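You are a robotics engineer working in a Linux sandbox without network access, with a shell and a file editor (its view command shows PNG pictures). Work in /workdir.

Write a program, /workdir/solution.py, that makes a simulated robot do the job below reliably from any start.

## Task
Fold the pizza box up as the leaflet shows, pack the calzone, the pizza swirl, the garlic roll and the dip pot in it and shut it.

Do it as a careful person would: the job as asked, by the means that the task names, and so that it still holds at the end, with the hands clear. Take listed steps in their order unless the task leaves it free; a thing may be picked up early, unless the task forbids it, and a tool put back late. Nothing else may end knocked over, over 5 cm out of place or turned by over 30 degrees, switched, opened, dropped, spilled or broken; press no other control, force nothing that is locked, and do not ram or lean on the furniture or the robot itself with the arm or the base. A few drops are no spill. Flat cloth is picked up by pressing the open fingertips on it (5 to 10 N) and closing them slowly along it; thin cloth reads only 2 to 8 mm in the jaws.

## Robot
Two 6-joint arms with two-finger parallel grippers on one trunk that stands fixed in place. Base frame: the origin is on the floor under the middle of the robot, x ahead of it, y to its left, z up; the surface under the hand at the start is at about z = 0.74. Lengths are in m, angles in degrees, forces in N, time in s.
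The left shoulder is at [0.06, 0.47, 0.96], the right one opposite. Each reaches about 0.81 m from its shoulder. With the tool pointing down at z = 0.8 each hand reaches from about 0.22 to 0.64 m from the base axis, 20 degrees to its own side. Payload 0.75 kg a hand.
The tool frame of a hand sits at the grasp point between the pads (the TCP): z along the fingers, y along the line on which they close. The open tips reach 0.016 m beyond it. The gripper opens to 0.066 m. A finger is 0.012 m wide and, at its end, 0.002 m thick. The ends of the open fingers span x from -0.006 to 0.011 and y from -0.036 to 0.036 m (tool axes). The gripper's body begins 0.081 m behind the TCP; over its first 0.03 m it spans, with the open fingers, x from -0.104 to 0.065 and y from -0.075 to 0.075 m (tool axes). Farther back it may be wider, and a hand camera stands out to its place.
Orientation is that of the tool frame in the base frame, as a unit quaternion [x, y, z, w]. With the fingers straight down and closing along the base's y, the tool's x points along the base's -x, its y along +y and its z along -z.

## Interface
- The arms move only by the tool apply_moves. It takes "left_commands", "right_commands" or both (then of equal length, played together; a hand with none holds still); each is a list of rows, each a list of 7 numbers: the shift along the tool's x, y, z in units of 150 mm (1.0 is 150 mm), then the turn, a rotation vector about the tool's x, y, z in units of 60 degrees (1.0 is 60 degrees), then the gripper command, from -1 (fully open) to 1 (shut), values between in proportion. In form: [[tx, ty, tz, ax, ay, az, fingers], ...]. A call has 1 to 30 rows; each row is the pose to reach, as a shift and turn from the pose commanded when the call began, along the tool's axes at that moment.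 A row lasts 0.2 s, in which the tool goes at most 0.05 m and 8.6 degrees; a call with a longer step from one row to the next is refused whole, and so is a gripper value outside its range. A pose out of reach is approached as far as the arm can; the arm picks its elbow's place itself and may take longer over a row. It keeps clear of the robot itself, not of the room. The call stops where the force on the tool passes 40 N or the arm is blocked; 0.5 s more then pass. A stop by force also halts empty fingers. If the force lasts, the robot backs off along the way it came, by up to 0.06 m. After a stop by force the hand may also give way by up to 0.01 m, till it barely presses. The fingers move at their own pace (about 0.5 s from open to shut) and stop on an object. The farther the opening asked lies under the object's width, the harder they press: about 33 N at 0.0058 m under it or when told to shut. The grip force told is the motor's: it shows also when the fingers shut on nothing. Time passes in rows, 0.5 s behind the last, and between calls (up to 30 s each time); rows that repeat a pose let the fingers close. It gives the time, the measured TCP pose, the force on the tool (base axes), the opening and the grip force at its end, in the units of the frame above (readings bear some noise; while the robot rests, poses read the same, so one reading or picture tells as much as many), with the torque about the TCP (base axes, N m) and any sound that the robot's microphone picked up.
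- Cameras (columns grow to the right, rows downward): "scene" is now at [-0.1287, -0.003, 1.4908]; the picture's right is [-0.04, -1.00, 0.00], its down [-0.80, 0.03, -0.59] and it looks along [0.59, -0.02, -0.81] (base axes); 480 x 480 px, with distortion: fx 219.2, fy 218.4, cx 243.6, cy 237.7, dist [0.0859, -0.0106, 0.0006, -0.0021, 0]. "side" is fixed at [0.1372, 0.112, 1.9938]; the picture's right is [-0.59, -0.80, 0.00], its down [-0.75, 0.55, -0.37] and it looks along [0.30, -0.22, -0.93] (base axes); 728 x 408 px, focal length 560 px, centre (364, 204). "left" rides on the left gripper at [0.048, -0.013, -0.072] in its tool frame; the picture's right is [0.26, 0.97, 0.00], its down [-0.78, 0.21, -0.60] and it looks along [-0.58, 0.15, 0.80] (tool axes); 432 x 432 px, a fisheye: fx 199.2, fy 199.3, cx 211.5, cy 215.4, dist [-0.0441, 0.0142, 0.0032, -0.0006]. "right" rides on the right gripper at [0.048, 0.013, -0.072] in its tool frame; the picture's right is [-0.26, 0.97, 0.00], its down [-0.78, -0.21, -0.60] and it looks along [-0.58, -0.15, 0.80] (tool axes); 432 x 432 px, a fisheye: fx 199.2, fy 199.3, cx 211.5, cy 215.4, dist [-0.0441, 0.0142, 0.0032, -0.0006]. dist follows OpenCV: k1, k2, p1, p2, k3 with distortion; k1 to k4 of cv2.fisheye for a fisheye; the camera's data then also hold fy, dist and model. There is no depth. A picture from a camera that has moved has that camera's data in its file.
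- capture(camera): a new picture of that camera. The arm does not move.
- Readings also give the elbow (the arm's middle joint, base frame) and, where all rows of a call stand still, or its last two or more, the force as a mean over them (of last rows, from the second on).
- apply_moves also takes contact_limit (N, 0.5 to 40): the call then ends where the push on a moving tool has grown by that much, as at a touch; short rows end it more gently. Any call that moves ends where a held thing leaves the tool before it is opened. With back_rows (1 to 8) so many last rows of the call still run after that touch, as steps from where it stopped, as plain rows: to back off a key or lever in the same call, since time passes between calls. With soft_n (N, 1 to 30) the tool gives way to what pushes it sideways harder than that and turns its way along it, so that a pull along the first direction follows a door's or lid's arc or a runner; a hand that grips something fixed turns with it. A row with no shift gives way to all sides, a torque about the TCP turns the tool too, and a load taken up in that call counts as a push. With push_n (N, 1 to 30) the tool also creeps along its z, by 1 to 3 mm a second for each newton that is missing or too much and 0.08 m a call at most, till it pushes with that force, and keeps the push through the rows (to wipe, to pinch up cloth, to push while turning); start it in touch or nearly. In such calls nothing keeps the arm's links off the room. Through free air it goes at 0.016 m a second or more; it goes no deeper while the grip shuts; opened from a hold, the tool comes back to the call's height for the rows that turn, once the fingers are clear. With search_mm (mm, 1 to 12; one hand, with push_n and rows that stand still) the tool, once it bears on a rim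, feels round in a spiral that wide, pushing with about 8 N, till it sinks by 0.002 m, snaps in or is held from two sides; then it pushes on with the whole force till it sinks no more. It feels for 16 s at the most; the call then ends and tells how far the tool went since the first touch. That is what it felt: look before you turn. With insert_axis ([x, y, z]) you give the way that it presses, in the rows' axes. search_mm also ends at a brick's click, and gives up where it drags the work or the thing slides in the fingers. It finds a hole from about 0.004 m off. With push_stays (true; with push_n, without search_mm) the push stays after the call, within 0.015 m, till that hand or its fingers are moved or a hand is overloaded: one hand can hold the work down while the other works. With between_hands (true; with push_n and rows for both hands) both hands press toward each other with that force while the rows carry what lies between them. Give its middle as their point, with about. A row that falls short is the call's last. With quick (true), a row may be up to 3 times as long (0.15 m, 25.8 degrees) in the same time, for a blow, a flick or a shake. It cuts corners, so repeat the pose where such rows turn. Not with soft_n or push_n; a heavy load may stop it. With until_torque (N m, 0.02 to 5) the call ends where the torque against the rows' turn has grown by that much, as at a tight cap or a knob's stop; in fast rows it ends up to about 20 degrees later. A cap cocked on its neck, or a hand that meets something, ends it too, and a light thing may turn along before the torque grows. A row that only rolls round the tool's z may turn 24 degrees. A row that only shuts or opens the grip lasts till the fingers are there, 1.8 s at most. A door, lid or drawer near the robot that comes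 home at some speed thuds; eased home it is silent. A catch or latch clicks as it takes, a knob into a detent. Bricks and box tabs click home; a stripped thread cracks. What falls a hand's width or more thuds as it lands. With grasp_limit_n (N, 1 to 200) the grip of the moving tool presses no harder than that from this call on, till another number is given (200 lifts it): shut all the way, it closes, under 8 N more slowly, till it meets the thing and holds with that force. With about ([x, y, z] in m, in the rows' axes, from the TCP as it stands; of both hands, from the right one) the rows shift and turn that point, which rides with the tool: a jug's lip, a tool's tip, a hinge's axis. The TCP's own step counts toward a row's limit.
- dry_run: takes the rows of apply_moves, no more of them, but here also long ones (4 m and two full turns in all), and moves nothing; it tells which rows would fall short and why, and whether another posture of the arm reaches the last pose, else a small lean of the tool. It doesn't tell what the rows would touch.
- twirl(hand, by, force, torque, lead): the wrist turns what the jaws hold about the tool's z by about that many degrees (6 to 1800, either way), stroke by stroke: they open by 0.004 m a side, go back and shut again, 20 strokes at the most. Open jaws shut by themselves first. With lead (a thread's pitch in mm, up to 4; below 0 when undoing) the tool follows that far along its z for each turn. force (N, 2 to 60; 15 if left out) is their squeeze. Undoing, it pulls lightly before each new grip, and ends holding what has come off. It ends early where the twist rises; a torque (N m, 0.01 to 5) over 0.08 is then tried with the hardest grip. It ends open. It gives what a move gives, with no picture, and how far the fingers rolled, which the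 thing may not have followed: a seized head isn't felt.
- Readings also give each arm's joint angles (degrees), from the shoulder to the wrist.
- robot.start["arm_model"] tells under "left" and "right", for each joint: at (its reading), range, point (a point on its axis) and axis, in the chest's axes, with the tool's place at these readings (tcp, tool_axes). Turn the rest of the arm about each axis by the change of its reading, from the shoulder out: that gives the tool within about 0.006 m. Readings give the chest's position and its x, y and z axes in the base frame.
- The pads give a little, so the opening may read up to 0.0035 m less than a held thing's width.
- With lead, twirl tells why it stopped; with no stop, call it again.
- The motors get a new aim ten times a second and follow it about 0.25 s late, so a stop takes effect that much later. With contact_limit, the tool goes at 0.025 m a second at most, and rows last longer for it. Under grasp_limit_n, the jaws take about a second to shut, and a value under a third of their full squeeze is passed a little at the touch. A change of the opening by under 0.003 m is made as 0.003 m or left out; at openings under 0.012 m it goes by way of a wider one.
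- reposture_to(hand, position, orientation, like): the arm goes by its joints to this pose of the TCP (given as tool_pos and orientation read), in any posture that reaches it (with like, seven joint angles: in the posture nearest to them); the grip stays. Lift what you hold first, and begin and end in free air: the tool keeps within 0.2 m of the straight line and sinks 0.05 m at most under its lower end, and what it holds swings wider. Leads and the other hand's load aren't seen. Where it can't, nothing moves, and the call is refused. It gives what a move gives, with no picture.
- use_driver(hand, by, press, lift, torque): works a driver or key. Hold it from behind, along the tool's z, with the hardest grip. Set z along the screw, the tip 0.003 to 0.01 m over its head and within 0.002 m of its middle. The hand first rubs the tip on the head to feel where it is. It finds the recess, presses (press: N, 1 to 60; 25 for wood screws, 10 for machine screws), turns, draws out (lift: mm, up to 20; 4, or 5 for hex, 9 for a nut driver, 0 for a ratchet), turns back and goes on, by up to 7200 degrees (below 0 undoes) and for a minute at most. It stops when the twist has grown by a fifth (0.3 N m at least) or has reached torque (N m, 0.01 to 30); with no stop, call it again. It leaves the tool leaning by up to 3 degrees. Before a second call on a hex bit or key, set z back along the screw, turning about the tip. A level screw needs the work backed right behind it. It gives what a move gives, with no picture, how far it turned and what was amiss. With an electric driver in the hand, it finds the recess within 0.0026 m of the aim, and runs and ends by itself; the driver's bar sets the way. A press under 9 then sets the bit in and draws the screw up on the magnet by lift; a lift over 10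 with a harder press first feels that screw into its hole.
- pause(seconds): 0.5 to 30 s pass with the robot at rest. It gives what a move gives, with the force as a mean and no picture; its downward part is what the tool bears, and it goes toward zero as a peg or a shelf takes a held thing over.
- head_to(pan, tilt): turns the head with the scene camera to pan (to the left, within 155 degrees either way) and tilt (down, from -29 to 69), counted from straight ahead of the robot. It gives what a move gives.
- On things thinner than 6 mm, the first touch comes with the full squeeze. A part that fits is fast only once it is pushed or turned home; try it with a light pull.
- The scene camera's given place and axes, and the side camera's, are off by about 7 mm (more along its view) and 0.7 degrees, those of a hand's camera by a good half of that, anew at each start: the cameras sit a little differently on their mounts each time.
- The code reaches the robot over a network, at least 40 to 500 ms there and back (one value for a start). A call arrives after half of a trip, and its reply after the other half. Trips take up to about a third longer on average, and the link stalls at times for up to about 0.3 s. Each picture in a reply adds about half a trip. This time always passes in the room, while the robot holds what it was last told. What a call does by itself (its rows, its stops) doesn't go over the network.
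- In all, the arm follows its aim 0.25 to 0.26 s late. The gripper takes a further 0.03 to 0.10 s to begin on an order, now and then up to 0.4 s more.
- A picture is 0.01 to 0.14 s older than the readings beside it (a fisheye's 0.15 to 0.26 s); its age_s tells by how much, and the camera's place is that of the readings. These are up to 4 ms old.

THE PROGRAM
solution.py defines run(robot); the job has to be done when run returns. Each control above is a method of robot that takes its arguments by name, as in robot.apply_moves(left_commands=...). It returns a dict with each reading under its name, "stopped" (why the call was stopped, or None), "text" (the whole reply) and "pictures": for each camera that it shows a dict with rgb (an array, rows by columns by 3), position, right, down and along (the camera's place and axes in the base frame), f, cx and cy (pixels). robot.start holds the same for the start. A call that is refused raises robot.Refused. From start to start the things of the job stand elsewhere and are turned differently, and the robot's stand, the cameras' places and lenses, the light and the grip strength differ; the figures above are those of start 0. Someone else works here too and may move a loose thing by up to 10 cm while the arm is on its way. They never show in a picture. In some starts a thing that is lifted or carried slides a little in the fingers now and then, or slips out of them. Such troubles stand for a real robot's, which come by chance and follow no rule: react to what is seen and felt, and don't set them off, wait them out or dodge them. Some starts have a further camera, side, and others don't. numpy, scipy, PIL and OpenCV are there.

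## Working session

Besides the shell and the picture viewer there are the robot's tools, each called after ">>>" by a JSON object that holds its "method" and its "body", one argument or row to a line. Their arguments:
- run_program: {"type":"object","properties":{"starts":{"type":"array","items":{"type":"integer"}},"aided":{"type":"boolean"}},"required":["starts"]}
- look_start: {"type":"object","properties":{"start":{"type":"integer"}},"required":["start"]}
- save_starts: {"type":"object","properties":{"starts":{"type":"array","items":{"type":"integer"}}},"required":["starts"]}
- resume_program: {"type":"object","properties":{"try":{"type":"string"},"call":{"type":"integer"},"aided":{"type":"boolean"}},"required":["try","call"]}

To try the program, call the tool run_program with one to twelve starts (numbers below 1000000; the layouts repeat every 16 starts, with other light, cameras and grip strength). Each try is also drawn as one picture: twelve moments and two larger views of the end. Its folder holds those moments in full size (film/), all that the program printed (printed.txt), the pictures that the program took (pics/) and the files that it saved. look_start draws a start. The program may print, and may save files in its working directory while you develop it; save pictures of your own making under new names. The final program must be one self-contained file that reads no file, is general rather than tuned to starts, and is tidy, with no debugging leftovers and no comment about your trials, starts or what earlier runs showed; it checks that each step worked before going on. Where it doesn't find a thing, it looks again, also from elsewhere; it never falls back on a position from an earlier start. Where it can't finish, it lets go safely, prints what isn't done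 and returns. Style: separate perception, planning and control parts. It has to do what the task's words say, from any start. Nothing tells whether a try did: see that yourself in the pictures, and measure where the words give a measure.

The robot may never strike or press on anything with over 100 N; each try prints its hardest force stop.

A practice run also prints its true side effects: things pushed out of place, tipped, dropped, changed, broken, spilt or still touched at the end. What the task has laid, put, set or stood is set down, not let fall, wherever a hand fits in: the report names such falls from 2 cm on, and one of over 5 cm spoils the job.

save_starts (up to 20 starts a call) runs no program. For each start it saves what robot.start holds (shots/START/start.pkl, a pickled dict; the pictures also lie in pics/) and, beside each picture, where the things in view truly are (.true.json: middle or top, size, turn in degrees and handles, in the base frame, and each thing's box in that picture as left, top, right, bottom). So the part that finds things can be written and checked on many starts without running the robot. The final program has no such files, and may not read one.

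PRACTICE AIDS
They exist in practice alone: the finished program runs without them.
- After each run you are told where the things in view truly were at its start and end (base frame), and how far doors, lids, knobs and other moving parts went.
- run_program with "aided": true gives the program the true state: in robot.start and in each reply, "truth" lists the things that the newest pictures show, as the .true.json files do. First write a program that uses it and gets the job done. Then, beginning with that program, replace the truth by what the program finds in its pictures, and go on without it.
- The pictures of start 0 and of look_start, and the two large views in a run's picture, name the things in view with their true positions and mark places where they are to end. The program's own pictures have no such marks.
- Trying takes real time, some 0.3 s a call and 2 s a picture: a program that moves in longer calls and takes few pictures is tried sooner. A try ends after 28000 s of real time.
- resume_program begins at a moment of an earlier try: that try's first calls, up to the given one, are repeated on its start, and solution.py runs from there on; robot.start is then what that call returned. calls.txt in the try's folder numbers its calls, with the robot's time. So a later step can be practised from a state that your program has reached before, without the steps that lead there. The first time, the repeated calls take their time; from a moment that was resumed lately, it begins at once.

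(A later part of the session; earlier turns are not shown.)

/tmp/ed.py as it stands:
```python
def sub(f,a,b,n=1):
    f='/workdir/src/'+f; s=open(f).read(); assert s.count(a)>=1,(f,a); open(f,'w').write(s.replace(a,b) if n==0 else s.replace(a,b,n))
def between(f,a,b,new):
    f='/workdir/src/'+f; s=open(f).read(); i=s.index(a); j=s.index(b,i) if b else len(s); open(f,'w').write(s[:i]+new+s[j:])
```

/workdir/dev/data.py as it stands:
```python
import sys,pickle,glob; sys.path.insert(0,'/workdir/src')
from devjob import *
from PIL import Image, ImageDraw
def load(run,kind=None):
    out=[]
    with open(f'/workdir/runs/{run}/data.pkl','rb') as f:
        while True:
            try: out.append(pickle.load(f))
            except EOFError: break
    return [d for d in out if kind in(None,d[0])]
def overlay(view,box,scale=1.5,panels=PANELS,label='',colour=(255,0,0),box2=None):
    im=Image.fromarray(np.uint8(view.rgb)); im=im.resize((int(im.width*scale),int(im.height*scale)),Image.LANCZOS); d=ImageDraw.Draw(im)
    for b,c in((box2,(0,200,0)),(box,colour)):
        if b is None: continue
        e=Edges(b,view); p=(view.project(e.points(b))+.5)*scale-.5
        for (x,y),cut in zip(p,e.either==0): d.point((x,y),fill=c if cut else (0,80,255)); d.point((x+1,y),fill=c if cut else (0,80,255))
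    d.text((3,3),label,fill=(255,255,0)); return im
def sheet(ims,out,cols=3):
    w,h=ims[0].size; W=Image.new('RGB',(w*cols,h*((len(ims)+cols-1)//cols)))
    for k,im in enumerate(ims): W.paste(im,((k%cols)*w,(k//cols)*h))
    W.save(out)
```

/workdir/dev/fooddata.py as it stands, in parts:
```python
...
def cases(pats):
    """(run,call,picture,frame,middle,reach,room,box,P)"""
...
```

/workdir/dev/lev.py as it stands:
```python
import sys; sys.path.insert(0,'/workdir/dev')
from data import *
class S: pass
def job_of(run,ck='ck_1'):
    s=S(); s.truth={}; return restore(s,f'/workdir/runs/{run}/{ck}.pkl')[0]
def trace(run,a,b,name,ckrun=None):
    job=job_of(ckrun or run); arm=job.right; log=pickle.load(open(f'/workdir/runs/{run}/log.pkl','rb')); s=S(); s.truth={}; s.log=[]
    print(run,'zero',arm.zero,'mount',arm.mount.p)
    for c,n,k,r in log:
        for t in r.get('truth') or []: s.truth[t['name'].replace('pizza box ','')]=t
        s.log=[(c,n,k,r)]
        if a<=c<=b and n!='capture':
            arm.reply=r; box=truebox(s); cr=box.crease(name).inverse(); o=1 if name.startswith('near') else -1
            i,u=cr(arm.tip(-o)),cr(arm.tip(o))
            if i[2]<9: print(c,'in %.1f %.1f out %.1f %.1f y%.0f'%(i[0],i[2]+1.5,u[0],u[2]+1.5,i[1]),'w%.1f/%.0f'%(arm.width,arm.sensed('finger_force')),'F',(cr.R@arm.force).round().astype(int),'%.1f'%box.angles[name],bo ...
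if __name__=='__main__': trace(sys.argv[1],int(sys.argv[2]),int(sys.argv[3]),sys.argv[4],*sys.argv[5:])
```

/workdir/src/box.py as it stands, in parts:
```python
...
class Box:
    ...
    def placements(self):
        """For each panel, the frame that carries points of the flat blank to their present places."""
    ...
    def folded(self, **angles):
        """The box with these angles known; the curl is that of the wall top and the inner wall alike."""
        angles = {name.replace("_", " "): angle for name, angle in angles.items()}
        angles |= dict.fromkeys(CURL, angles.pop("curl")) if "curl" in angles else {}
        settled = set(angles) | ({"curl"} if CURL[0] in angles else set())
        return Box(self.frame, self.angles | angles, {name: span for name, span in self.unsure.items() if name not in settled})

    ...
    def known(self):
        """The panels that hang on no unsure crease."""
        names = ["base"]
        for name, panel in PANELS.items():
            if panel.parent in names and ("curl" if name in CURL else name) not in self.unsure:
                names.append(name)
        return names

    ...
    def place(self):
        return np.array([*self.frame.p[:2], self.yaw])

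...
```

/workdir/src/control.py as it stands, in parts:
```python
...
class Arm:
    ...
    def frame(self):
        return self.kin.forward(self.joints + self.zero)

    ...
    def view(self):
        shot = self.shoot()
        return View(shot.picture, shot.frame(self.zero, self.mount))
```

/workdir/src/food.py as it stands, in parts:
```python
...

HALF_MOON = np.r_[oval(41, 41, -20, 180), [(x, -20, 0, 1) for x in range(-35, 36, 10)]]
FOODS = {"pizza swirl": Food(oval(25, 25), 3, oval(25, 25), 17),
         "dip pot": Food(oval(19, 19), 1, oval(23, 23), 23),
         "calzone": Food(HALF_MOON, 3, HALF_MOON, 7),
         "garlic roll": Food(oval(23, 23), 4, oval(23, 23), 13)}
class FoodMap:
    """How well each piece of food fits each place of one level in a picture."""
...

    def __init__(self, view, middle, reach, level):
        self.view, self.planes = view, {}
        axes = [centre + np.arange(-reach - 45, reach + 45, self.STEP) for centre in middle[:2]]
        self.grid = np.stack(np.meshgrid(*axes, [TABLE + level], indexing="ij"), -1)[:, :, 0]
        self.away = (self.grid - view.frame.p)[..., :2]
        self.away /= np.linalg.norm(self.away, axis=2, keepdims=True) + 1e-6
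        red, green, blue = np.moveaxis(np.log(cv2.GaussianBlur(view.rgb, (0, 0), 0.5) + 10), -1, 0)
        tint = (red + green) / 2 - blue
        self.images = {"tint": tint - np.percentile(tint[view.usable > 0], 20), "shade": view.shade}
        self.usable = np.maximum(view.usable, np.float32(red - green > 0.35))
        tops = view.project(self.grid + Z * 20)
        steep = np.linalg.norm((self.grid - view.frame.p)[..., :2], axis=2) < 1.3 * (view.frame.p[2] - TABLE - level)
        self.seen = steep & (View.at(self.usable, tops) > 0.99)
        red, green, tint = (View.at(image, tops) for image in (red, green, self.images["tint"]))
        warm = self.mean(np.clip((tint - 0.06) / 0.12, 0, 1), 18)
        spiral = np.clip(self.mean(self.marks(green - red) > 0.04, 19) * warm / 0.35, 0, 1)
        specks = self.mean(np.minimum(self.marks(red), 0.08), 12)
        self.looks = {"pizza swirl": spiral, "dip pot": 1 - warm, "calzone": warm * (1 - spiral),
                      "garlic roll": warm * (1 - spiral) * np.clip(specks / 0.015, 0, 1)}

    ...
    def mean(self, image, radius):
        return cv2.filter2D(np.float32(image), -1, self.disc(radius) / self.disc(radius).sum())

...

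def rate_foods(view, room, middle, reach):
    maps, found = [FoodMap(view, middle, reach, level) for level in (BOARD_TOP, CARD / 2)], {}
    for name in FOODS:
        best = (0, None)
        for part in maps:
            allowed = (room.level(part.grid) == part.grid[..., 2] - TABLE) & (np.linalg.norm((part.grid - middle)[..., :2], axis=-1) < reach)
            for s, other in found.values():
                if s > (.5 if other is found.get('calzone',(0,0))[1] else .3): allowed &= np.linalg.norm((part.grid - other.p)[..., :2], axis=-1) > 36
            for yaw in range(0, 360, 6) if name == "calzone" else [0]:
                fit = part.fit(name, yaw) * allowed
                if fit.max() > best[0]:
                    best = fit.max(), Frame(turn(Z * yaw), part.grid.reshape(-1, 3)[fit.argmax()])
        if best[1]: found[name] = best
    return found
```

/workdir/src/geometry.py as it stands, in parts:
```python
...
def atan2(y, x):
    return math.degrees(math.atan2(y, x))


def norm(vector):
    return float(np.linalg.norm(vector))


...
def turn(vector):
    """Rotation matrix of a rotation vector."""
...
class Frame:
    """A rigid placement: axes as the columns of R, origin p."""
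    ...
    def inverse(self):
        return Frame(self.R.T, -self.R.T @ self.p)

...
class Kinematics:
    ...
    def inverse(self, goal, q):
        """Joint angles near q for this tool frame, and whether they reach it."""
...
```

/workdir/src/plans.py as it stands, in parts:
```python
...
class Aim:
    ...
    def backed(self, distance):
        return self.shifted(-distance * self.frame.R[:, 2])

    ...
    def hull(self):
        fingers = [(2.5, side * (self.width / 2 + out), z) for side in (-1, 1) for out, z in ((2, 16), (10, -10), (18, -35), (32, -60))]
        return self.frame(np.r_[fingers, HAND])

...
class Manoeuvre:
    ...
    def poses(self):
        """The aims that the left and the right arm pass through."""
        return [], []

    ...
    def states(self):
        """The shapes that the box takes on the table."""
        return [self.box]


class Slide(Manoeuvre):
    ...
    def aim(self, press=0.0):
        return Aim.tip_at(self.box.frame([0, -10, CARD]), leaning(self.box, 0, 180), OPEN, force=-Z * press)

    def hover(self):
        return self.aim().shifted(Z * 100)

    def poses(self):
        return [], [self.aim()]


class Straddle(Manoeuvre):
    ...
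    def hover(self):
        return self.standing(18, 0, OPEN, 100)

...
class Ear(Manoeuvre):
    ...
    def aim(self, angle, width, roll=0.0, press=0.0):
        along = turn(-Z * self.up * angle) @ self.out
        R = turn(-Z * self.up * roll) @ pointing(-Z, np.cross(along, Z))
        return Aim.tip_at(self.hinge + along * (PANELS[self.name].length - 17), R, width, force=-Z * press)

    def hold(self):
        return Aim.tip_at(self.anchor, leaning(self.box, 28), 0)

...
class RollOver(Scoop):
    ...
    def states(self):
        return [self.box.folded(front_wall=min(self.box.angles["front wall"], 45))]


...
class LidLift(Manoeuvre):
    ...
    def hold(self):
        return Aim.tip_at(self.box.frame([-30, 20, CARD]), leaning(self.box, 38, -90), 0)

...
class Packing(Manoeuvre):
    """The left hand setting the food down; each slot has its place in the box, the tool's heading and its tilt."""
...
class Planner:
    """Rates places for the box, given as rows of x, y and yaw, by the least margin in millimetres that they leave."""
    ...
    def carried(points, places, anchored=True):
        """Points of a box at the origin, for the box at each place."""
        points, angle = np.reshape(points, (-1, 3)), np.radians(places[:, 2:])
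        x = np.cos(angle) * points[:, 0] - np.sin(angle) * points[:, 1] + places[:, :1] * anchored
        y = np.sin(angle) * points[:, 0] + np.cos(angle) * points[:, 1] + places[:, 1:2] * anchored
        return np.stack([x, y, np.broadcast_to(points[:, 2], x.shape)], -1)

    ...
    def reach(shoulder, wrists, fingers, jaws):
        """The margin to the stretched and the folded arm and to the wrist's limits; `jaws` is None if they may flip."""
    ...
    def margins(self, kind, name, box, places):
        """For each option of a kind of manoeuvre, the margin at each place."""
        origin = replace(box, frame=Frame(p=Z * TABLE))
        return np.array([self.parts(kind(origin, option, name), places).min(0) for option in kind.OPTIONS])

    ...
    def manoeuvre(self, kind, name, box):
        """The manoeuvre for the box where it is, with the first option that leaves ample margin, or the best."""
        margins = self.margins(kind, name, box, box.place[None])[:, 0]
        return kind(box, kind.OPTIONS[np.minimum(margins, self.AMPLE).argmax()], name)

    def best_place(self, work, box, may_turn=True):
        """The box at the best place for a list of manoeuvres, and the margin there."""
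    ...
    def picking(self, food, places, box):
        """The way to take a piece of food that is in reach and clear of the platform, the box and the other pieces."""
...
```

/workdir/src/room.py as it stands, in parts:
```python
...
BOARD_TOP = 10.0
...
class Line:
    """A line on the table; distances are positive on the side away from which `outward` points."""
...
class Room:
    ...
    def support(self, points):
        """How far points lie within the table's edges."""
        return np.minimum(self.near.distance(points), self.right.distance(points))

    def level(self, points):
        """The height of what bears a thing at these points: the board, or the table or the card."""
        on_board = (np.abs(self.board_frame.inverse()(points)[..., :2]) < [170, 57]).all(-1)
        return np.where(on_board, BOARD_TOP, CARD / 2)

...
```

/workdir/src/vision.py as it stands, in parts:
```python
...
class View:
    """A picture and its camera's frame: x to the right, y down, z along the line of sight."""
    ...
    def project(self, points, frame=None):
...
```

```bash
cd /workdir; python - <<'E'
import sys; sys.path.insert(0,'/tmp')
from ed import *
f='food.py'
sub(f,"for x in range(-35, 36, 10)]]","for x in range(-38, 39, 4)]]")
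sub(f,"< 1.3 * (view","< 1.5 * (view")
sub(f,"def __init__(self, view, middle, reach, level):","def __init__(self, view, room, middle, reach, level):")
sub(f,'''        red, green, tint = (View''','''        board = view.project(room.board_frame(np.stack(np.meshgrid(range(-150, 151, 10), range(-40, 41, 10), [0]), -1)[:, :, 0]))
        wood = View.at(self.images["tint"], board)[View.at(view.usable, board) > 0.99]
        wood = np.clip(np.percentile(wood, 60), 0.2, 0.6) if len(wood) > 30 else 0.4
        red, green, tint = (View''')
sub(f,'''"calzone": warm * (1 - spiral),
''','''
                      "calzone": np.clip((self.mean(tint, 14) / wood - 1.1) / 0.25, 0, 1) * (1 - spiral),
''')
sub(f,'''"dip pot": 1 - warm, 
''','''"dip pot": 1 - warm,
''')
between(f,"def rate_foods",None,'''def rate_foods(view, room, middle, reach, known={}):
    maps = [FoodMap(view, room, middle, reach, level) for level in (BOARD_TOP, CARD / 2)]
    on_board = room.level(maps[0].grid) == BOARD_TOP
    grid = np.where(on_board[..., None], maps[0].grid, maps[1].grid)

    def within(point, radius):
        return np.linalg.norm((grid - point)[..., :2], axis=-1) < radius

    fits, free, found = {}, within(middle, reach), {}
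    for name in FOODS:
        yaws = range(0, 360, 6) if name == "calzone" else [0]
        fits[name] = np.array([np.where(on_board, maps[0].fit(name, yaw), maps[1].fit(name, yaw)) for yaw in yaws])
        fits[name] += 0.2 * within(known[name].p, 15) if name in known else 0
    while fits:
        name = max(fits, key=lambda name: (fits[name] * free).max())
        fit = fits.pop(name) * free
        yaw, i, j = np.unravel_index(fit.argmax(), fit.shape)
        found[name] = fit.max(), Frame(turn(Z * 6 * yaw), grid[i, j])
        if fit.max() > 0.4:
            free &= ~within(grid[i, j], 38)
    return found
''')
E
python dev/evalfood.py
```

```text
pizza swirl hits 43 vis 39 score [63.9 70.6 92.1] err [4.3 8.  8.7 0.  0.  0. ] t 1.9
   weakest 065_42:150 s0.64 v0.8 o43 d8, 065_37:166 s0.68 v0.9 o35 d4, 065_45:130 s0.70 v0.8 o32 d2,
   false   059_0:1114 s0.10 v0.0 o24 d326, 059_0:1118 s0.08 v0.0 o59 d339, 059_0:1141 s0.08 v0.0 o24 d337, 061_29:1138 s0.08 v0.1 o23 d36,
   missed 
dip pot hits 19 vis 11 score [38.2 68.  89.4] err [3.9 5.2 5.6 0.  0.  0. ] t 1.9
   weakest 065_38:249 s0.38 v0.8 o40 d2, 059_0:1118 s0.68 v0.8 o53 d5, 065_37:163 s0.79 v0.8 o34 d3,
   false   065_42:253 s0.81 v0.8 o42 d12, 065_42:275 s0.48 v1.0 o42 d37, 065_42:196 s0.43 v0.0 o55 d133, 059_0:1065 s0.41 v0.0 o59 d328,
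   missed  065_42:253 s0.81 v0.8 o42 d12, 065_42:275 s0.48 v1.0 o42 d37,
calzone hits 42 vis 40 score [49.3 65.7 87.3] err [3.2 7.1 9.8 2.  3.  6. ] t 1.9
   weakest 065_45:130 s0.49 v0.7 o29 d2, 065_45:108 s0.51 v0.8 o29 d2, 065_38:147 s0.63 v1.0 o30 d3,
   false   065_42:275 s0.51 v0.0 o68 d242, 065_42:224 s0.51 v0.0 o66 d199, 065_42:253 s0.50 v0.0 o64 d302, 065_42:196 s0.47 v0.0 o61 d243,
   missed  059_0:1061 s0.41 v0.9 o22 d17,
garlic roll hits 27 vis 26 score [38.8 46.9 85.3] err [2.9 6.2 6.5 0.  0.  0. ] t 1.9
   weakest 065_42:224 s0.39 v0.9 o41 d4, 065_42:196 s0.45 v0.8 o45 d6, 065_38:203 s0.46 v1.0 o40 d6,
   false   059_0:1065 s0.32 v0.0 o51 d188, 065_33:180 s0.30 v0.0 o52 d186, 059_0:1114 s0.29 v0.5 o49 d33, 065_45:108 s0.29 v0.0 o45 d126,
   missed 
```

```bash
cd /workdir; cat > /tmp/s.py <<'E'
import sys; sys.path[:0]=['/workdir/src','/workdir/dev']
from fooddata import *
for run in sorted(glob.glob('/workdir/runs/065*')):
    run=run.split('/')[-1]; log=pickle.load(open(f'/workdir/runs/{run}/log.pkl','rb')); T={}
    for c,n,k,r in log[:60]: T|={t['name']:t for t in r.get('truth') or []}
    room=load(run,'room')[0][2]; b=[t for n,t in T.items() if 'board' in n][0]
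    print(run[-2:],b['size'],room.board_frame.inverse()(1000*np.array(b['centre'])),round((b['yaw']-room.board_frame.yaw+90)%180-90,1),[room.board_frame.inverse()(1000*np.array(T[n]['centre']))[:2].round() for n in('calzone','dip pot') if n in T])
print({n:(t.get('centre'),t.get('size')) for n,t in T.items() if 'pizza box' not in n and n not in FOODS})
E
python /tmp/s.py
```

```text
32 [0.115, 0.33, 0.01] [-6.5  2.5 -5. ] -90.0 [array([-126.,    3.]), array([112.,   4.])]
33 [0.115, 0.33, 0.01] [-3.9  1.1 -5. ] -89.6 [array([-124.,   -0.]), array([114.,   3.])]
34 [0.115, 0.33, 0.01] [ 1.2 -2.3 -5. ] -89.9 [array([-119.,   -3.]), array([119.,  -1.])]
37 [0.115, 0.33, 0.01] [-10.2  -5.1  -5. ] 89.2 [array([-131.,   -4.]), array([108.,  -6.])]
38 [0.115, 0.33, 0.01] [ 0.1 -4.  -5. ] 89.7 [array([-120.,   -3.]), array([118.,  -5.])]
40 [0.115, 0.33, 0.01] [ 0.1 -0.5 -5. ] 90.0 [array([-120.,   -2.]), array([118.,   1.])]
42 [0.115, 0.33, 0.01] [-10.5   3.2  -5. ] -89.4 [array([-131.,    1.]), array([107.,   5.])]
45 [0.115, 0.33, 0.01] [-13.2  -0.9  -5. ] 89.9 [array([-132.,   -2.]), array([105.,  -0.])]
46 [0.115, 0.33, 0.01] [-9.1  5.7 -5. ] -89.0 [array([-129.,    4.]), array([109.,   8.])]
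47 [0.115, 0.33, 0.01] [-5.6 -4.6 -5. ] 89.4 [array([-125.,   -4.]), array([113.,  -4.])]
{'cooling board': ([0.372, 0.059, 0.745], [0.115, 0.33, 0.01]), 'folded class t-shirt': ([0.366, 0.274, 0.75], [0.189, 0.229, 0.021])}
```

```bash
cd /workdir; cat > src/food.py <<'E'
from room import *

# ---------------------------------------------------------------------------
# Perception: the food
# ---------------------------------------------------------------------------


def arc(radius, middle=0.0, span=360):
    """Points on a circle and their inward normals, as rows of four."""
    return np.array([(radius * cos(a), middle + radius * sin(a), -cos(a), -sin(a)) for a in range(3, span, 6)])


@dataclass
class Food:
    """The outlines that bound a piece of food on its near and its far side, their heights, and the fit that finds it."""

    foot: np.ndarray
    foot_height: float
    top: np.ndarray
    top_height: float
    enough: float


HALF_MOON = np.r_[arc(41, -20, 180), [(x, -20, 0, 1) for x in range(-38, 39, 4)]]
FOODS = {"calzone": Food(HALF_MOON, 3, HALF_MOON, 7, 0.58), "pizza swirl": Food(arc(25), 3, arc(25), 17, 0.45),
         "garlic roll": Food(arc(23), 4, arc(23), 13, 0.44), "dip pot": Food(arc(19), 1, arc(23), 23, 0.55)}


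class FoodMap:
    """How well each piece of food fits each place of one level in a picture; baked food has more tint than the board."""

    STEP, MARGIN = 1.25, 38

    def __init__(self, view, room, middle, reach, level):
        self.view, self.planes = view, {}
        axes = [centre + np.arange(-reach - 45, reach + 45, self.STEP) for centre in middle[:2]]
        self.grid = np.stack(np.meshgrid(*axes, [TABLE + level], indexing="ij"), -1)[:, :, 0]
        self.away = (self.grid - view.frame.p)[..., :2]
        red, green, blue = np.moveaxis(np.log(cv2.GaussianBlur(view.rgb, (0, 0), 0.5) + 10), -1, 0)
        tint = (red + green) / 2 - blue
        self.images = {"tint": tint - np.percentile(tint[view.usable > 0], 20), "shade": view.shade}
        self.usable = np.maximum(view.usable, np.float32(red - green > 0.35))
        board = view.project(room.board_frame(np.stack(np.meshgrid(range(-150, 151, 10), range(-40, 41, 10), [0]), -1)[:, :, 0]))
        wood = View.at(self.images["tint"], board)[View.at(view.usable, board) > 0.99]
        wood = np.clip(np.percentile(wood, 60), 0.2, 0.6) if len(wood) > 30 else 0.4
        tops = view.project(self.grid + Z * 20)
        steep = np.linalg.norm(self.away, axis=2) < 1.5 * (view.frame.p[2] - TABLE - level)
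        self.seen = steep & (View.at(self.usable, tops) > 0.99)
        red, green, tint = (View.at(image, tops) for image in (red, green, self.images["tint"]))
        warm = self.mean(np.clip((tint - 0.06) / 0.12, 0, 1), 18)
        spiral = np.clip(self.mean(self.marks(green - red) > 0.04, 19) * warm / 0.35, 0, 1)
        specks = np.clip(self.mean(np.minimum(self.marks(red), 0.08), 12) / 0.015, 0, 1)
        golden = np.clip((self.mean(tint, 14) / wood - 1.1) / 0.25, 0, 1)
        self.looks = dict(zip(FOODS, (golden * (1 - spiral), spiral, warm * specks * (1 - spiral), 1 - warm)))

    def disc(self, radius):
        return cv2.getStructuringElement(cv2.MORPH_ELLIPSE, (1 + 2 * round(radius / self.STEP),) * 2)

    def mean(self, image, radius):
        return cv2.filter2D(np.float32(image), -1, self.disc(radius) / self.disc(radius).sum())

    def marks(self, image):
        """How far small spots and thin lines lie below their surroundings."""
        return cv2.morphologyEx(image, cv2.MORPH_BLACKHAT, self.disc(3.5))

    def slopes(self, image, height, side):
        """The direction in which a level plane of an image rises; side 1 keeps only near edges, -1 only far ones."""
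        if (image, height, side) not in self.planes:
            pixels = self.view.project(self.grid + Z * height)
            plane = cv2.morphologyEx(View.at(self.images[image], pixels), cv2.MORPH_CLOSE, self.disc(2.5))
            slope = np.dstack(np.gradient(cv2.GaussianBlur(plane, (0, 0), 1.0)))
            kept = (View.at(self.usable, pixels) > 0.99) & (side * (slope * self.away).sum(-1) >= 0)
            self.planes[image, height, side] = slope * (kept / np.hypot(np.linalg.norm(slope, axis=2), 0.025))[..., None]
        return self.planes[image, height, side]

    def response(self, image, outline, height, yaw=0, side=0):
        """For each place, the mean rise of an image into an outline."""
        slopes = self.slopes(image, height, side)
        R, kernel = turn(Z * yaw)[:2, :2], np.zeros((2 * self.MARGIN + 1, 2 * self.MARGIN + 1, 2), np.float32)
        np.add.at(kernel, tuple(np.rint(outline[:, :2] @ R.T / self.STEP + self.MARGIN).astype(int).T), outline[:, 2:] @ R.T)
        return sum(cv2.filter2D(np.float32(slopes[..., i]), -1, kernel[..., i]) for i in (0, 1)) / len(outline)

    def fit(self, name, yaw):
        food = FOODS[name]
        near, top = self.response("tint", food.foot, food.foot_height, yaw, 1), (food.top, food.top_height)
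        if name == "dip pot":
            shape = (near + self.response("shade", *top) - self.response("tint", *top)) / 2
        elif name == "garlic roll":
            shape = near + np.maximum(self.response("tint", *top, yaw, -1), self.response("shade", *top) / 2)
        else:
            shape = near + self.response("tint", *top, yaw, -1)
        return shape * self.looks[name] * self.seen


def find_foods(view, room, middle, reach, known):
    """The frames of the pieces that a picture shows round a point; a piece is believed sooner where it was last."""
    maps = [FoodMap(view, room, middle, reach, level) for level in (BOARD_TOP, CARD / 2)]
    on_board = room.on_board(maps[0].grid)
    grid = np.where(on_board[..., None], maps[0].grid, maps[1].grid)

    def within(point, radius):
        return np.linalg.norm((grid - point)[..., :2], axis=-1) < radius

    fits, free, found = {}, within(middle, reach), {}
    for name, food in FOODS.items():
        yaws = range(0, 360, 6) if name == "calzone" else [0]
        fits[name] = np.array([np.where(on_board, maps[0].fit(name, yaw), maps[1].fit(name, yaw)) for yaw in yaws]) - food.enough
        fits[name] += 0.2 * within(known[name].p, 15) if name in known else 0
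    while fits:
        name = max(fits, key=lambda name: (fits[name] * free).max())
        fit = fits.pop(name) * free
        if fit.max() > 0:
            yaw, i, j = np.unravel_index(fit.argmax(), fit.shape)
            found[name] = Frame(turn(Z * 6 * yaw), grid[i, j])
            free &= ~within(grid[i, j], 38)
    return found
E
python - <<'E'
import sys; sys.path.insert(0,'/tmp')
from ed import *
between('room.py','    def level(self','    @staticmethod','''    def on_board(self, points):
        return (np.abs(self.board_frame.inverse()(points)[..., :2]) < [180, 72]).all(-1)

''')
E
cat > dev/evalfood.py <<'E'
import sys; sys.path[:0]=['/workdir/src','/workdir/dev']
from fooddata import *
from multiprocessing import Pool
cv2.setNumThreads(1)
def one(c):
    v=View(c[2],c[3]); out=[]
    for known in({},c[8]):
      f=find_foods(v,c[6],c[4],c[5],known)
      for n in FOODS:
        t=c[8].get(n); p=f.get(n); vis=0; obl=0
        if t is not None:
            px=v.project(t.p+np.c_[arc(24)[:,:2],np.full(60,20)]); vis=v.at(v.usable,px[None]).mean()*(norm((t.p-c[4])[:2])<c[5]-3); e=v.frame.p-t.p; obl=atan2(norm(e[:2]),e[2])
        out.append(dict(run=c[0],call=c[1],n=n,k=bool(known),vis=vis,obl=obl,d=norm((p.p-t.p)[:2]) if p and t else 999 if p else -1,yaw=abs((p.yaw-t.yaw+90)%180-90) if p and t and n=='calzone' else 0))
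    return out
if __name__=='__main__':
    C=cases(sys.argv[1:]) if sys.argv[1:] else pickle.load(open('/tmp/foodcases.pkl','rb')); pickle.dump(C,open('/tmp/foodcases.pkl','wb'))
    with Pool(2) as p: out=sum(p.map(one,C,1),[])
    f=lambda o:'%s:%d v%.1f o%d d%d,'%(o['run'][:3]+'_'+o['run'][9:],o['call'],o['vis'],o['obl'],o['d'])
    for n in FOODS:
      for k in(False,True):
        O=[o for o in out if o['n']==n and o['k']==k]; hit=[o for o in O if 0<=o['d']<13]
        print(n,k,'hits',len(hit),np.percentile([[o['d'],o['yaw']] for o in hit],[50,90,100],0).T.ravel(),'FALSE',*[f(o) for o in O if o['d']>=13][:5],'MISSED',*[f(o) for o in O if o['d']<0 and o['vis']>.7 and o['obl']<50][:5])
E
python dev/evalfood.py
```

```text
calzone False hits 38 [3.4 7.1 9.8 2.  3.  6. ] FALSE MISSED 059_0:1061 v0.9 o22 d-1, 065_45:108 v0.8 o29 d-1, 065_45:130 v0.7 o29 d-1,
calzone True hits 42 [3.1 7.1 9.8 2.  3.  6. ] FALSE MISSED 059_0:1061 v0.9 o22 d-1,
pizza swirl False hits 42 [3.9 7.9 8.7 0.  0.  0. ] FALSE MISSED
pizza swirl True hits 43 [4.  8.  9.4 0.  0.  0. ] FALSE MISSED
garlic roll False hits 25 [2.8 6.1 6.4 0.  0.  0. ] FALSE MISSED 065_42:224 v0.9 o41 d-1,
garlic roll True hits 28 [3.4 6.  6.4 0.  0.  0. ] FALSE MISSED
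dip pot False hits 18 [3.9 6.3 6.6 0.  0.  0. ] FALSE MISSED 065_38:249 v0.8 o40 d-1, 065_42:275 v1.0 o42 d-1,
dip pot True hits 20 [3.9 6.3 6.6 0.  0.  0. ] FALSE MISSED 065_42:275 v1.0 o42 d-1,
```

```bash
cd /workdir; python - <<'E'
import sys; sys.path.insert(0,'/tmp')
from ed import *
between('plans.py','    def parts(self','    def margins(','''    def clearance(self, points):
        """The margin to the room; a lack of it weighs much more than one of reach."""
        clearance = self.room.clearance(points)
        return 5 + np.minimum(clearance, 5 * clearance)

    def parts(self, manoeuvre, places):
        corners = [frame(np.c_[PANELS[name].outline, np.zeros(len(PANELS[name].outline))])
                   for box in manoeuvre.states() for name, frame in box.placements().items()]
        footing = manoeuvre.footing() + [manoeuvre.box.frame([x, y, 0]) for x in (-70, 70) for y in (-140, 70)]
        parts = [self.clearance(self.carried(np.vstack(corners), places)), self.room.support(self.carried(footing, places)) + 10]
        for shoulder, aims in zip(self.shoulders, manoeuvre.poses()):
            if aims:
                parts.append(self.clearance(self.carried([aim.hull() for aim in aims], places)))
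                fingers, jaws = (self.carried([aim.frame.R[:, i] for aim in aims], places, False) for i in (2, 1))
                wrists = self.carried([aim.backed(WRIST).frame.p for aim in aims], places)
                parts.append(self.reach(shoulder, wrists, fingers, None if isinstance(manoeuvre, Ear) else jaws))
        return np.array([part.min(1) for part in parts])

''')
E
cat /tmp/m2.py; cat /tmp/mock.py; time python /tmp/m2.py
```

```text
import sys,pickle; sys.path.insert(0,'/workdir/src')
from plans import *
np.set_printoptions(precision=0,suppress=True,linewidth=200)
R=pickle.load(open('/tmp/rooms.pkl','rb'))
R[5][0].leaflet=Line(np.array([630,-260.]),turn(Z*6)[:2,0]); R[10][0].leaflet=Line(np.array([520,-300.]),turn(Z*5)[:2,0])
sh=[np.array([60,470,960.]),np.array([60,-470,960.])]
for n in range(16):
    room,b=R[n]; P=Planner(room,sh); out=[]
    t=b.folded(far_side=90,near_side=90,front_wall=90,wall_top=82,inner_wall=97,near_front_ear=90,far_front_ear=90,near_back_ear=85,far_back_ear=85)
    for name,box,mt in(('far side',b,False),('near side',b.folded(far_side=88),True),('far wing',t,True),('near wing',t.folded(far_wing=90),True),('flap',t.folded(far_wing=90,near_wing=90),True)):
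        g,m=P.best_place([(Lever,name)],box,mt); out.append('%s %.0f %s'%(name,m,g.place))
    print(n,b.place,*out,sep=' | ')
import sys,pickle,os; sys.path.insert(0,'/workdir/src')
from devjob import *
os.chdir('/tmp')
class Fake:
    class Refused(Exception): pass
    def __init__(s,st):
        s.start=st; s.state={k:v for k,v in st.items() if k not in('pictures','truth')}; s.t=0; s.calls=0; s.clock=0; s.held={'left':None,'right':None}
        chest=Frame(p=1000*np.array(st['chest position'])); s.kin={h:Kinematics(st['arm_model'][h],chest) for h in('left','right')}
    def apply_moves(s,**kw):
        s.calls+=1
        for h in('left','right'):
            rows=kw.get(h+'_commands')
            if not rows: continue
            assert len(rows)<=30
            f=Frame(Rotation.from_quat(s.state[h+'_orientation']).as_matrix(),1000*np.array(s.state[h+'_tool_pos'])); J=np.array(s.state[h+'_joint angles']); q=J[Kinematics.JOINTS]
            for r in rows:
                g=f@Frame(turn(60*np.array(r[3:6])),150*np.array(r[:3])); q,ok=s.kin[h].inverse(g,q)
                if not ok: print('  mock: row out of reach',h,g.p.round())
            s.clock+=0.2*len(rows)+0.7
            J[Kinematics.JOINTS]=q; w=(1-r[6])*33
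            s.state={**s.state,h+'_orientation':Rotation.from_matrix(g.R).as_quat(),h+'_tool_pos':g.p/1000,h+'_joint angles':J,h+'_grip_width':max(w,3 if h=='right' else 45*getattr(s,'full',0))/1000,h+'_finger_force':30,h+'_ft_force':[0,0,22]}
        return {**s.state,'stopped':None,'text':''}
    def pause(s,seconds): s.clock+=seconds; return {**s.state,'stopped':None,'text':''}
Arm.view=lambda s: None
class Mock(Job):
    def prepare(s):
        s.room,s.box=s.given; s.planner=Planner(s.room,[a.shoulder for a in s.arms])
        for a in s.arms: a.fly(s.parking(a))
        for a in s.arms:
            for aim in calibration_poses(a,s.box,s.room): s.travel(a,aim)
            s.park(a)
    def look(s,views): s.robot.clock+=1; s.looks+=len(views); s.box=replace(s.box,unsure={})
    def lever(s,plan):
        super().lever(plan); s.box=s.box.folded(**{plan.name:s.box.angles[plan.name]+21}).loosened({plan.name:(0,1)})
        if plan.name.endswith('side'): s.box=s.box.folded(**{plan.name.replace('side',e):-30 for e in('front ear','back ear')})
    def check_food(s,f): pass
    def seat_tabs(s,a): super().seat_tabs(a); s.left.clicks+=2
    def scoop(s,p,h): super().scoop(p,h); s.box=s.box.folded(front_wall=46).loosened(FRONT)
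    def see_food(s,middle,reach):
        P={f:(s.box.frame if f in s.done else s.room.board_frame@Frame(turn(Z*(-84)),[-120+80*k,0,0])) for k,f in enumerate(FOODS)}
        seen={f:p for f,p in P.items() if norm((p.p-middle)[:2])<reach}; s.food|=seen; return seen
    def carry_food(s,food,plan,slot):
        s.robot.full=True; super().carry_food(food,plan,slot); s.robot.full=False; s.done.add(food); s.moves+='(%.0f %s) '%(plan.place.yaw,np.degrees(np.arcsin(plan.hold.R[:2,2])).round())
    def station(s,work):
        if s.better_place(work) is not None: s.moves+=work[0][0].__name__[:2]+' '
        super().station(work)
R=pickle.load(open('/tmp/rooms.pkl','rb'))
R[5][0].leaflet=Line(np.array([630,-260.]),turn(Z*6)[:2,0]); R[10][0].leaflet=Line(np.array([520,-300.]),turn(Z*5)[:2,0])
R={n:(R[n][0],Box(R[n][1].frame,R[n][1].angles)) for n in range(16)}
for n in (list(map(int,sys.argv[1:])) or range(16)):
    st=pickle.load(open(f'/workdir/shots/{n}/start.pkl','rb')); f=Fake(st); j=Mock(f); j.given=R[n]; j.looks=0; j.done=set(); j.moves=''; t0=time.time()
    for label,step in j.steps():
        try: step()
        except Failure as e: print(n,'FAIL',label,e,j.box.place.round(),[x.name+':%d'%x.lineno for x in traceback.extract_tb(e.__traceback__)][1:4]); break
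    print(n,'calls',f.calls,'sim %.0f'%f.clock,'looks',j.looks,'moves',j.moves,'cpu %.0f'%(time.time()-t0))
0 | [ 436. -211.    9.] | far side 34 [ 420. -213.    9.] | near side 46 [ 460. -226.   16.] | far wing 45 [ 460. -160.  -24.] | near wing 70 [ 433. -213.   10.] | flap 74 [ 433. -213.   10.]
1 | [ 456. -199.   -8.] | far side 46 [ 427. -220.   -8.] | near side 49 [ 453. -200.   -8.] | far wing 45 [ 460. -160.  -24.] | near wing 46 [ 460. -200.   -6.] | flap 45 [ 453. -194.  -10.]
2 | [ 424. -230.    1.] | far side 45 [ 414. -220.    1.] | near side 58 [ 427. -233.    2.] | far wing 45 [ 440. -134.  -22.] | near wing 45 [ 427. -233.    2.] | flap 47 [ 427. -200.   10.]
3 | [ 375. -154.  -10.] | far side 46 [ 374. -173.  -10.] | near side 46 [ 406. -180.  -20.] | far wing 45 [ 406. -100.  -16.] | near wing 47 [473. -94. -16.] | flap 46 [ 380. -153.   -8.]
4 | [ 337. -164.  -12.] | far side 45 [ 346. -166.  -12.] | near side 45 [ 413. -166.  -12.] | far wing 45 [ 413. -107.  -16.] | near wing 45 [ 400. -140.    6.] | flap 45 [ 347. -154.   -2.]
5 | [ 425. -173.   -1.] | far side 48 [ 407. -200.   -1.] | near side 46 [ 427. -193.    2.] | far wing 45 [ 433. -127.  -20.] | near wing 46 [ 433. -173.    0.] | flap 68 [ 427. -173.    0.]
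6 | [ 442. -170.  -11.] | far side 46 [ 413. -186.  -11.] | near side 49 [ 460. -173.  -10.] | far wing 45 [ 460. -160.  -24.] | near wing 52 [ 460. -173.   -2.] | flap 45 [ 440. -147.  -16.]
7 | [ 422. -209.  -28.] | far side 46 [ 420. -206.  -28.] | near side 49 [ 420. -206.  -28.] | far wing 45 [ 467. -167.  -26.] | near wing 45 [ 467. -200.   -8.] | flap 46 [ 433. -207.  -18.]
8 | [ 340. -235.   -9.] | far side 30 [ 347. -233.   -9.] | near side 31 [ 400. -213.   -8.] | far wing 38 [ 394. -120.  -12.] | near wing 37 [ 386. -354.    2.] | flap 47 [ 353. -233.   -4.]
9 | [ 407. -217.   -9.] | far side 63 [ 407. -220.   -9.] | near side 49 [ 413. -220.  -10.] | far wing 45 [ 460. -160.  -24.] | near wing 51 [ 433. -220.    2.] | flap 47 [ 407. -194.  -10.]
10 | [ 369. -250.    4.] | far side 38 [ 327. -246.    4.] | near side 24 [ 387. -253.    0.] | far wing 33 [ 320. -360.    2.] | near wing 45 [ 367. -327.   10.] | flap 47 [ 367. -227.    4.]
11 | [ 310. -194.   20.] | far side 20 [ 333. -200.   20.] | near side 46 [ 413. -306.   10.] | far wing 36 [ 367. -107.   -8.] | near wing 47 [ 360. -193.   20.] | flap 45 [ 353. -193.   14.]
12 | [ 428. -265.  -14.] | far side 58 [ 427. -267.  -14.] | near side 64 [ 427. -267.  -14.] | far wing 46 [ 500. -214.  -32.] | near wing 47 [ 453. -266.   -4.] | flap 45 [ 427. -260.  -16.]
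13 | [ 325. -177.   -6.] | far side 31 [ 333. -180.   -6.] | near side 23 [ 387. -180.   -6.] | far wing 45 [367. -67. -10.] | near wing 29 [ 386. -106.    2.] | flap 45 [ 333. -134.    0.]
14 | [ 448. -118.  -36.] | far side 46 [ 460. -200.  -36.] | near side 45 [ 460. -120.  -36.] | far wing 49 [ 460. -120.  -36.] | near wing 50 [ 507. -120.  -14.] | flap 48 [ 473. -120.  -24.]
15 | [ 332. -237.    1.] | far side 34 [ 320. -227.    1.] | near side 46 [ 407. -247.  -20.] | far wing 38 [ 433. -153.  -24.] | near wing 34 [ 434. -127.   -8.] | flap 46 [ 333. -227.    2.]
real	0m2.561s
user	0m2.446s
sys	0m0.312s
```

```bash
cd /workdir; cat > /tmp/m3.py <<'E'
import sys,pickle; sys.path.insert(0,'/workdir/src')
from plans import *
np.set_printoptions(precision=0,suppress=True,linewidth=200)
R=pickle.load(open('/tmp/rooms.pkl','rb'))
R[5][0].leaflet=Line(np.array([630,-260.]),turn(Z*6)[:2,0]); R[10][0].leaflet=Line(np.array([520,-300.]),turn(Z*5)[:2,0])
sh=[np.array([60,470,960.]),np.array([60,-470,960.])]
for n in range(16):
    room,b=R[n]; b=Box(b.frame); P=Planner(room,sh); out=[]
    t=b.folded(far_side=90,near_side=90,front_wall=90,wall_top=82,inner_wall=97,near_front_ear=90,far_front_ear=90,near_back_ear=85,far_back_ear=85,far_wing=90,near_wing=90,flap=60)
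    o=t.folded(back_wall=42,lid=14,flap=74)
    for k,box in(([LidLift],t),([Packing],o),([Closing],o),([Packing,Closing],o)):
        g,m=P.best_place([(x,None) for x in k],box); out.append('%s %.0f %s'%(k[0].__name__[:2],m,g.place))
    print(n,room.board_frame.p[:2],*out,sep=' | ')
E
python /tmp/m3.py
```

```text
0 | [549.  88.] | Li 31 [ 407. -140.   30.] | Pa 8 [360. -73.   2.] | Cl 19 [ 380. -100.   12.] | Pa 8 [360. -73.   2.]
1 | [455. 117.] | Li 43 [ 353. -160.   10.] | Pa 22 [340. -73.   8.] | Cl 33 [ 340. -100.    4.] | Pa 15 [340. -80.  10.]
2 | [410. 130.] | Li 43 [ 353. -160.   10.] | Pa 25 [347. -60.   2.] | Cl 40 [346. -87.   4.] | Pa 26 [347. -60.   6.]
3 | [453. 143.] | Li 45 [ 333. -160.    2.] | Pa 29 [353. -60.  14.] | Cl 41 [346. -87.   2.] | Pa 25 [340. -60.  -6.]
4 | [475. 139.] | Li 46 [ 327. -160.    0.] | Pa 30 [347. -53.   4.] | Cl 45 [333. -87.   0.] | Pa 30 [347. -53.   4.]
5 | [388. 106.] | Li 46 [ 347. -160.   10.] | Pa 19 [347. -73.   8.] | Cl 34 [ 326. -107.    4.] | Pa 15 [340. -80.  10.]
6 | [465. 175.] | Li 28 [ 380. -160.    8.] | Pa 33 [380. -33.   4.] | Cl 44 [394. -53.   4.] | Pa 33 [380. -33.   4.]
7 | [446. 112.] | Li 46 [ 340. -160.    6.] | Pa 20 [340. -73.   8.] | Cl 34 [ 326. -107.    4.] | Pa 16 [340. -80.  10.]
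8 | [426.  80.] | Li 37 [ 340. -167.    0.] | Pa 14 [326. -80.  -4.] | Cl 28 [ 327. -113.    2.] | Pa 11 [326. -87.  -4.]
9 | [480. 122.] | Li 46 [ 340. -160.    6.] | Pa 25 [347. -60.   0.] | Cl 35 [346. -94.   2.] | Pa 22 [340. -73.   8.]
10 | [395.  63.] | Li 37 [ 333. -174.    8.] | Pa 8 [320. -93.  -2.] | Cl 23 [ 313. -127.    4.] | Pa 8 [320. -93.  -2.]
11 | [427.  81.] | Li 42 [ 353. -160.   16.] | Pa 17 [327. -80.  -4.] | Cl 32 [ 327. -106.    4.] | Pa 12 [333. -87.   4.]
12 | [474.  79.] | Li 37 [ 340. -167.    0.] | Pa 11 [334. -86.   2.] | Cl 26 [ 320. -120.    4.] | Pa 11 [334. -86.   2.]
13 | [373. 154.] | Li 45 [ 340. -160.    6.] | Pa 33 [347. -53.   2.] | Cl 45 [333. -87.   0.] | Pa 33 [347. -53.   2.]
14 | [520. 219.] | Li 28 [ 380. -160.    8.] | Pa 35 [380. -26.   2.] | Cl 48 [400. -33.  -4.] | Pa 35 [380. -26.   2.]
15 | [382.  69.] | Li 37 [ 326. -174.    2.] | Pa 7 [ 320. -100.    6.] | Cl 26 [ 320. -120.    6.] | Pa 7 [ 320. -100.    6.]
```

```bash
cd /workdir; cat > /tmp/m4.py <<'E'
import sys,pickle; sys.path.insert(0,'/workdir/src')
from plans import *
np.set_printoptions(precision=0,suppress=True,linewidth=200)
R=pickle.load(open('/tmp/rooms.pkl','rb'))
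R[5][0].leaflet=Line(np.array([630,-260.]),turn(Z*6)[:2,0]); R[10][0].leaflet=Line(np.array([520,-300.]),turn(Z*5)[:2,0])
sh=[np.array([60,470,960.]),np.array([60,-470,960.])]
for S in([(38,24,0,20),(-35,36,10,20),(-35,-35,15,33),(32,-53,15,33)],[(-38,24,0,20),(35,36,10,20),(35,-30,15,33),(-32,-50,15,33)],[(-38,24,0,23),(35,40,10,23),(35,-24,15,33),(-32,-50,15,33)],[(38,26,0,23),(-35,36,10,23),(-35,-35,15,36),(32,-47,15,36)]):
  Packing.SLOTS=dict(zip(FOODS,S)); out=[]
  for n in (0,5,8,10,11,12,15):
    room,b=R[n]; b=Box(b.frame); P=Planner(room,sh)
    o=b.folded(far_side=90,near_side=90,front_wall=90,wall_top=82,inner_wall=97,near_front_ear=90,far_front_ear=90,near_back_ear=85,far_back_ear=85,far_wing=90,near_wing=90,back_wall=42,lid=14,flap=74)
    g,m=P.best_place([(Packing,None)],o); out.append('%.0f %s'%(m,g.place))
    if n==15: print(P.parts(Packing(o.at([0,0,0]),0),g.place[None]).ravel())
  print(*out,sep=' | ')
E
python /tmp/m4.py
```

```text
[ 8. 32.  7.  7.]
8 [360. -73.   2.] | 19 [347. -73.   8.] | 14 [326. -80.  -4.] | 8 [320. -93.  -2.] | 17 [327. -80.  -4.] | 11 [334. -86.   2.] | 7 [ 320. -100.    6.]
[21. 30. 18. 18.]
17 [367. -80.   0.] | 25 [354. -80.   4.] | 21 [ 333. -100.    6.] | 15 [ 326. -107.    2.] | 21 [ 333. -100.    6.] | 20 [ 333. -100.    4.] | 18 [ 326. -100.   -4.]
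[21. 37. 21. 19.]
18 [373. -80.   0.] | 23 [ 333. -100.    2.] | 21 [ 333. -100.    2.] | 17 [ 326. -107.   -2.] | 21 [ 333. -100.    6.] | 21 [ 340. -100.    4.] | 19 [ 333. -100.   -4.]
[19. 36. 14. 15.]
14 [367. -80.   2.] | 21 [360. -80.  10.] | 18 [333. -93.   2.] | 13 [ 326. -100.   -2.] | 21 [333. -87.  -4.] | 18 [333. -93.   2.] | 14 [ 327. -100.   -2.]
```

```bash
cd /workdir; python - <<'E'
import sys; sys.path.insert(0,'/tmp')
from ed import *
between('plans.py','    SLOTS = {','    def aim(self, food','''    SLOTS = {"calzone": (-38, 24, 0, 20), "pizza swirl": (35, 36, 10, 20),
             "garlic roll": (35, -30, 15, 31), "dip pot": (-32, -50, 15, 31)}

''')
E
cat > /tmp/m5.py <<'E'
import sys,pickle; sys.path.insert(0,'/workdir/src')
from plans import *
np.set_printoptions(precision=0,suppress=True,linewidth=200)
R=pickle.load(open('/tmp/rooms.pkl','rb'))
sh=[np.array([60,470,960.]),np.array([60,-470,960.])]
for n in range(16):
    room,b=R[n]; b=Box(b.frame); P=Planner(room,sh); out=[]
    o=b.folded(far_side=90,near_side=90,front_wall=90,wall_top=82,inner_wall=97,near_front_ear=90,far_front_ear=90,near_back_ear=85,far_back_ear=85,far_wing=90,near_wing=90,back_wall=42,lid=14,flap=74)
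    g,m=P.best_place([(Packing,None)],o)
    F={f:room.board_frame@Frame(turn(Z*-84),[-122+80*k,0,0]) for k,f in enumerate(FOODS)}
    for f in FOODS:
        p=P.picking(f,F,g); a=p.aim(); d=norm(p.hover().backed(WRIST).frame.p-sh[0]); d2=norm(a.backed(WRIST).frame.p-sh[0])
        out.append('%4.0f %s d%.0f/%.0f z%.0f'%(p.place.yaw,np.degrees(np.arcsin(p.hold.R[:2,2])).round(),d,d2,a.hull()[8:,2].min()-740)); del F[f]
    print(n,room.board_frame.p[:2],'%.0f'%m,*out,sep=' | ')
E
python /tmp/m5.py
```

```text
0 | [549.  88.] | 12 |  -84 [20.  0.] d467/477 z63 |  -40 [20.  0.] d502/519 z63 |  -36 [31.  0.] d513/546 z48 |  -32 [46.  0.] d519/571 z24
1 | [455. 117.] | 25 |  -78 [20.  0.] d384/395 z63 |  -45 [20.  0.] d418/433 z63 |  -39 [31.  0.] d419/451 z48 |  -34 [31.  0.] d478/510 z48
2 | [410. 130.] | 30 |  -87 [20.  0.] d339/348 z63 |  -48 [20.  0.] d374/389 z63 |  -56 [31.  0.] d388/417 z48 |  -37 [31.  0.] d445/478 z48
3 | [453. 143.] | 33 |  -81 [20.  0.] d362/372 z63 |  -43 [20.  0.] d397/413 z63 |  -37 [31.  0.] d404/435 z48 |  -32 [31.  0.] d467/499 z48
4 | [475. 139.] | 35 |  -87 [20.  0.] d380/387 z63 |  -41 [20.  0.] d414/429 z63 |  -36 [31.  0.] d426/458 z48 |  -32 [31.  0.] d494/526 z48
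5 | [388. 106.] | 25 |  -90 [20.  0.] d357/367 z63 |  -52 [20.  0.] d381/396 z63 |  -60 [31.  0.] d385/414 z48 |  -39 [31.  0.] d434/466 z48
6 | [465. 175.] | 36 |  -82 [20.  0.] d351/358 z63 |  -39 [20.  0.] d385/400 z63 |  -33 [31.  0.] d395/427 z48 |  -29 [31.  0.] d461/494 z48
7 | [446. 112.] | 25 |  -80 [20.  0.] d380/391 z63 |  -46 [20.  0.] d414/430 z63 |  -40 [31.  0.] d417/449 z48 |  -35 [31.  0.] d476/509 z48
8 | [426.  80.] | 19 |  -88 [20.  0.] d386/396 z63 |  -50 [20.  0.] d421/436 z63 |  -44 [31.  0.] d427/459 z48 |  -39 [31.  0.] d489/521 z48
9 | [480. 122.] | 26 |  -84 [20.  0.] d395/404 z63 |  -43 [20.  0.] d430/445 z63 |  -37 [31.  0.] d439/471 z48 |  -33 [31.  0.] d504/536 z48
10 | [395.  63.] | 12 |  -86 [20.  0.] d382/394 z63 |  -54 [20.  0.] d416/432 z63 |  -48 [31.  0.] d417/449 z48 |  -42 [31.  0.] d475/507 z48
11 | [427.  81.] | 20 |  -91 [20.  0.] d384/393 z63 |  -50 [20.  0.] d419/435 z63 |  -44 [31.  0.] d428/460 z48 |  -40 [31.  0.] d493/525 z48
12 | [474.  79.] | 15 |  -83 [20.  0.] d419/431 z63 |  -46 [20.  0.] d455/471 z63 |  -41 [31.  0.] d460/492 z48 |  -36 [31.  0.] d521/554 z48
13 | [373. 154.] | 38 |  -83 [ 20. -11.] d331/331 z64 |  -49 [20.  0.] d335/348 z63 |  -57 [31.  0.] d343/372 z48 |  -36 [31.  0.] d397/429 z48
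14 | [520. 219.] | 42 |  -84 [20.  0.] d374/378 z63 |  -31 [20.  0.] d404/419 z63 |  -27 [31.  0.] d422/454 z48 |  -23 [31.  0.] d493/526 z48
15 | [382.  69.] | 14 |  -98 [20.  0.] d378/386 z63 |  -55 [20.  0.] d403/418 z63 |  -48 [31.  0.] d404/436 z48 |  -43 [31.  0.] d463/495 z48
```

```bash
cd /workdir; python - <<'E'
import json,glob,numpy as np
for n in range(16):
    T={}
    for f in glob.glob(f'shots/{n}/pics/*.true.json'):
        d=json.load(open(f)); d=d if isinstance(d,list) else d.get('things',d)
        for t in d: T[t['name']]=t
    b=T.get('cooling board'); out=[]
    for k,t in T.items():
        if 'pizza' in k or k in('calzone','garlic roll','dip pot','cooling board') or 'centre' not in t: continue
        out.append((k[:22],[round(1000*(t['centre'][i]-b['centre'][i])) for i in(0,1)],[round(1000*x) for x in t['size']],t.get('foot_top_z')))
    if n in(0,1,5,6,10,13,14,15): print(n,out)
E
```

```text
0 []
1 [('folded class t-shirt', [-16, 203], [189, 229, 21], [0.74, 0.761])]
5 [('folded class t-shirt', [42, 211], [189, 229, 21], [0.74, 0.761])]
6 [('folded class t-shirt', [62, 195], [189, 229, 21], [0.779, 0.804])]
10 []
13 [('folded class t-shirt', [19, 216], [189, 229, 21], [0.74, 0.761])]
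14 []
15 []
```

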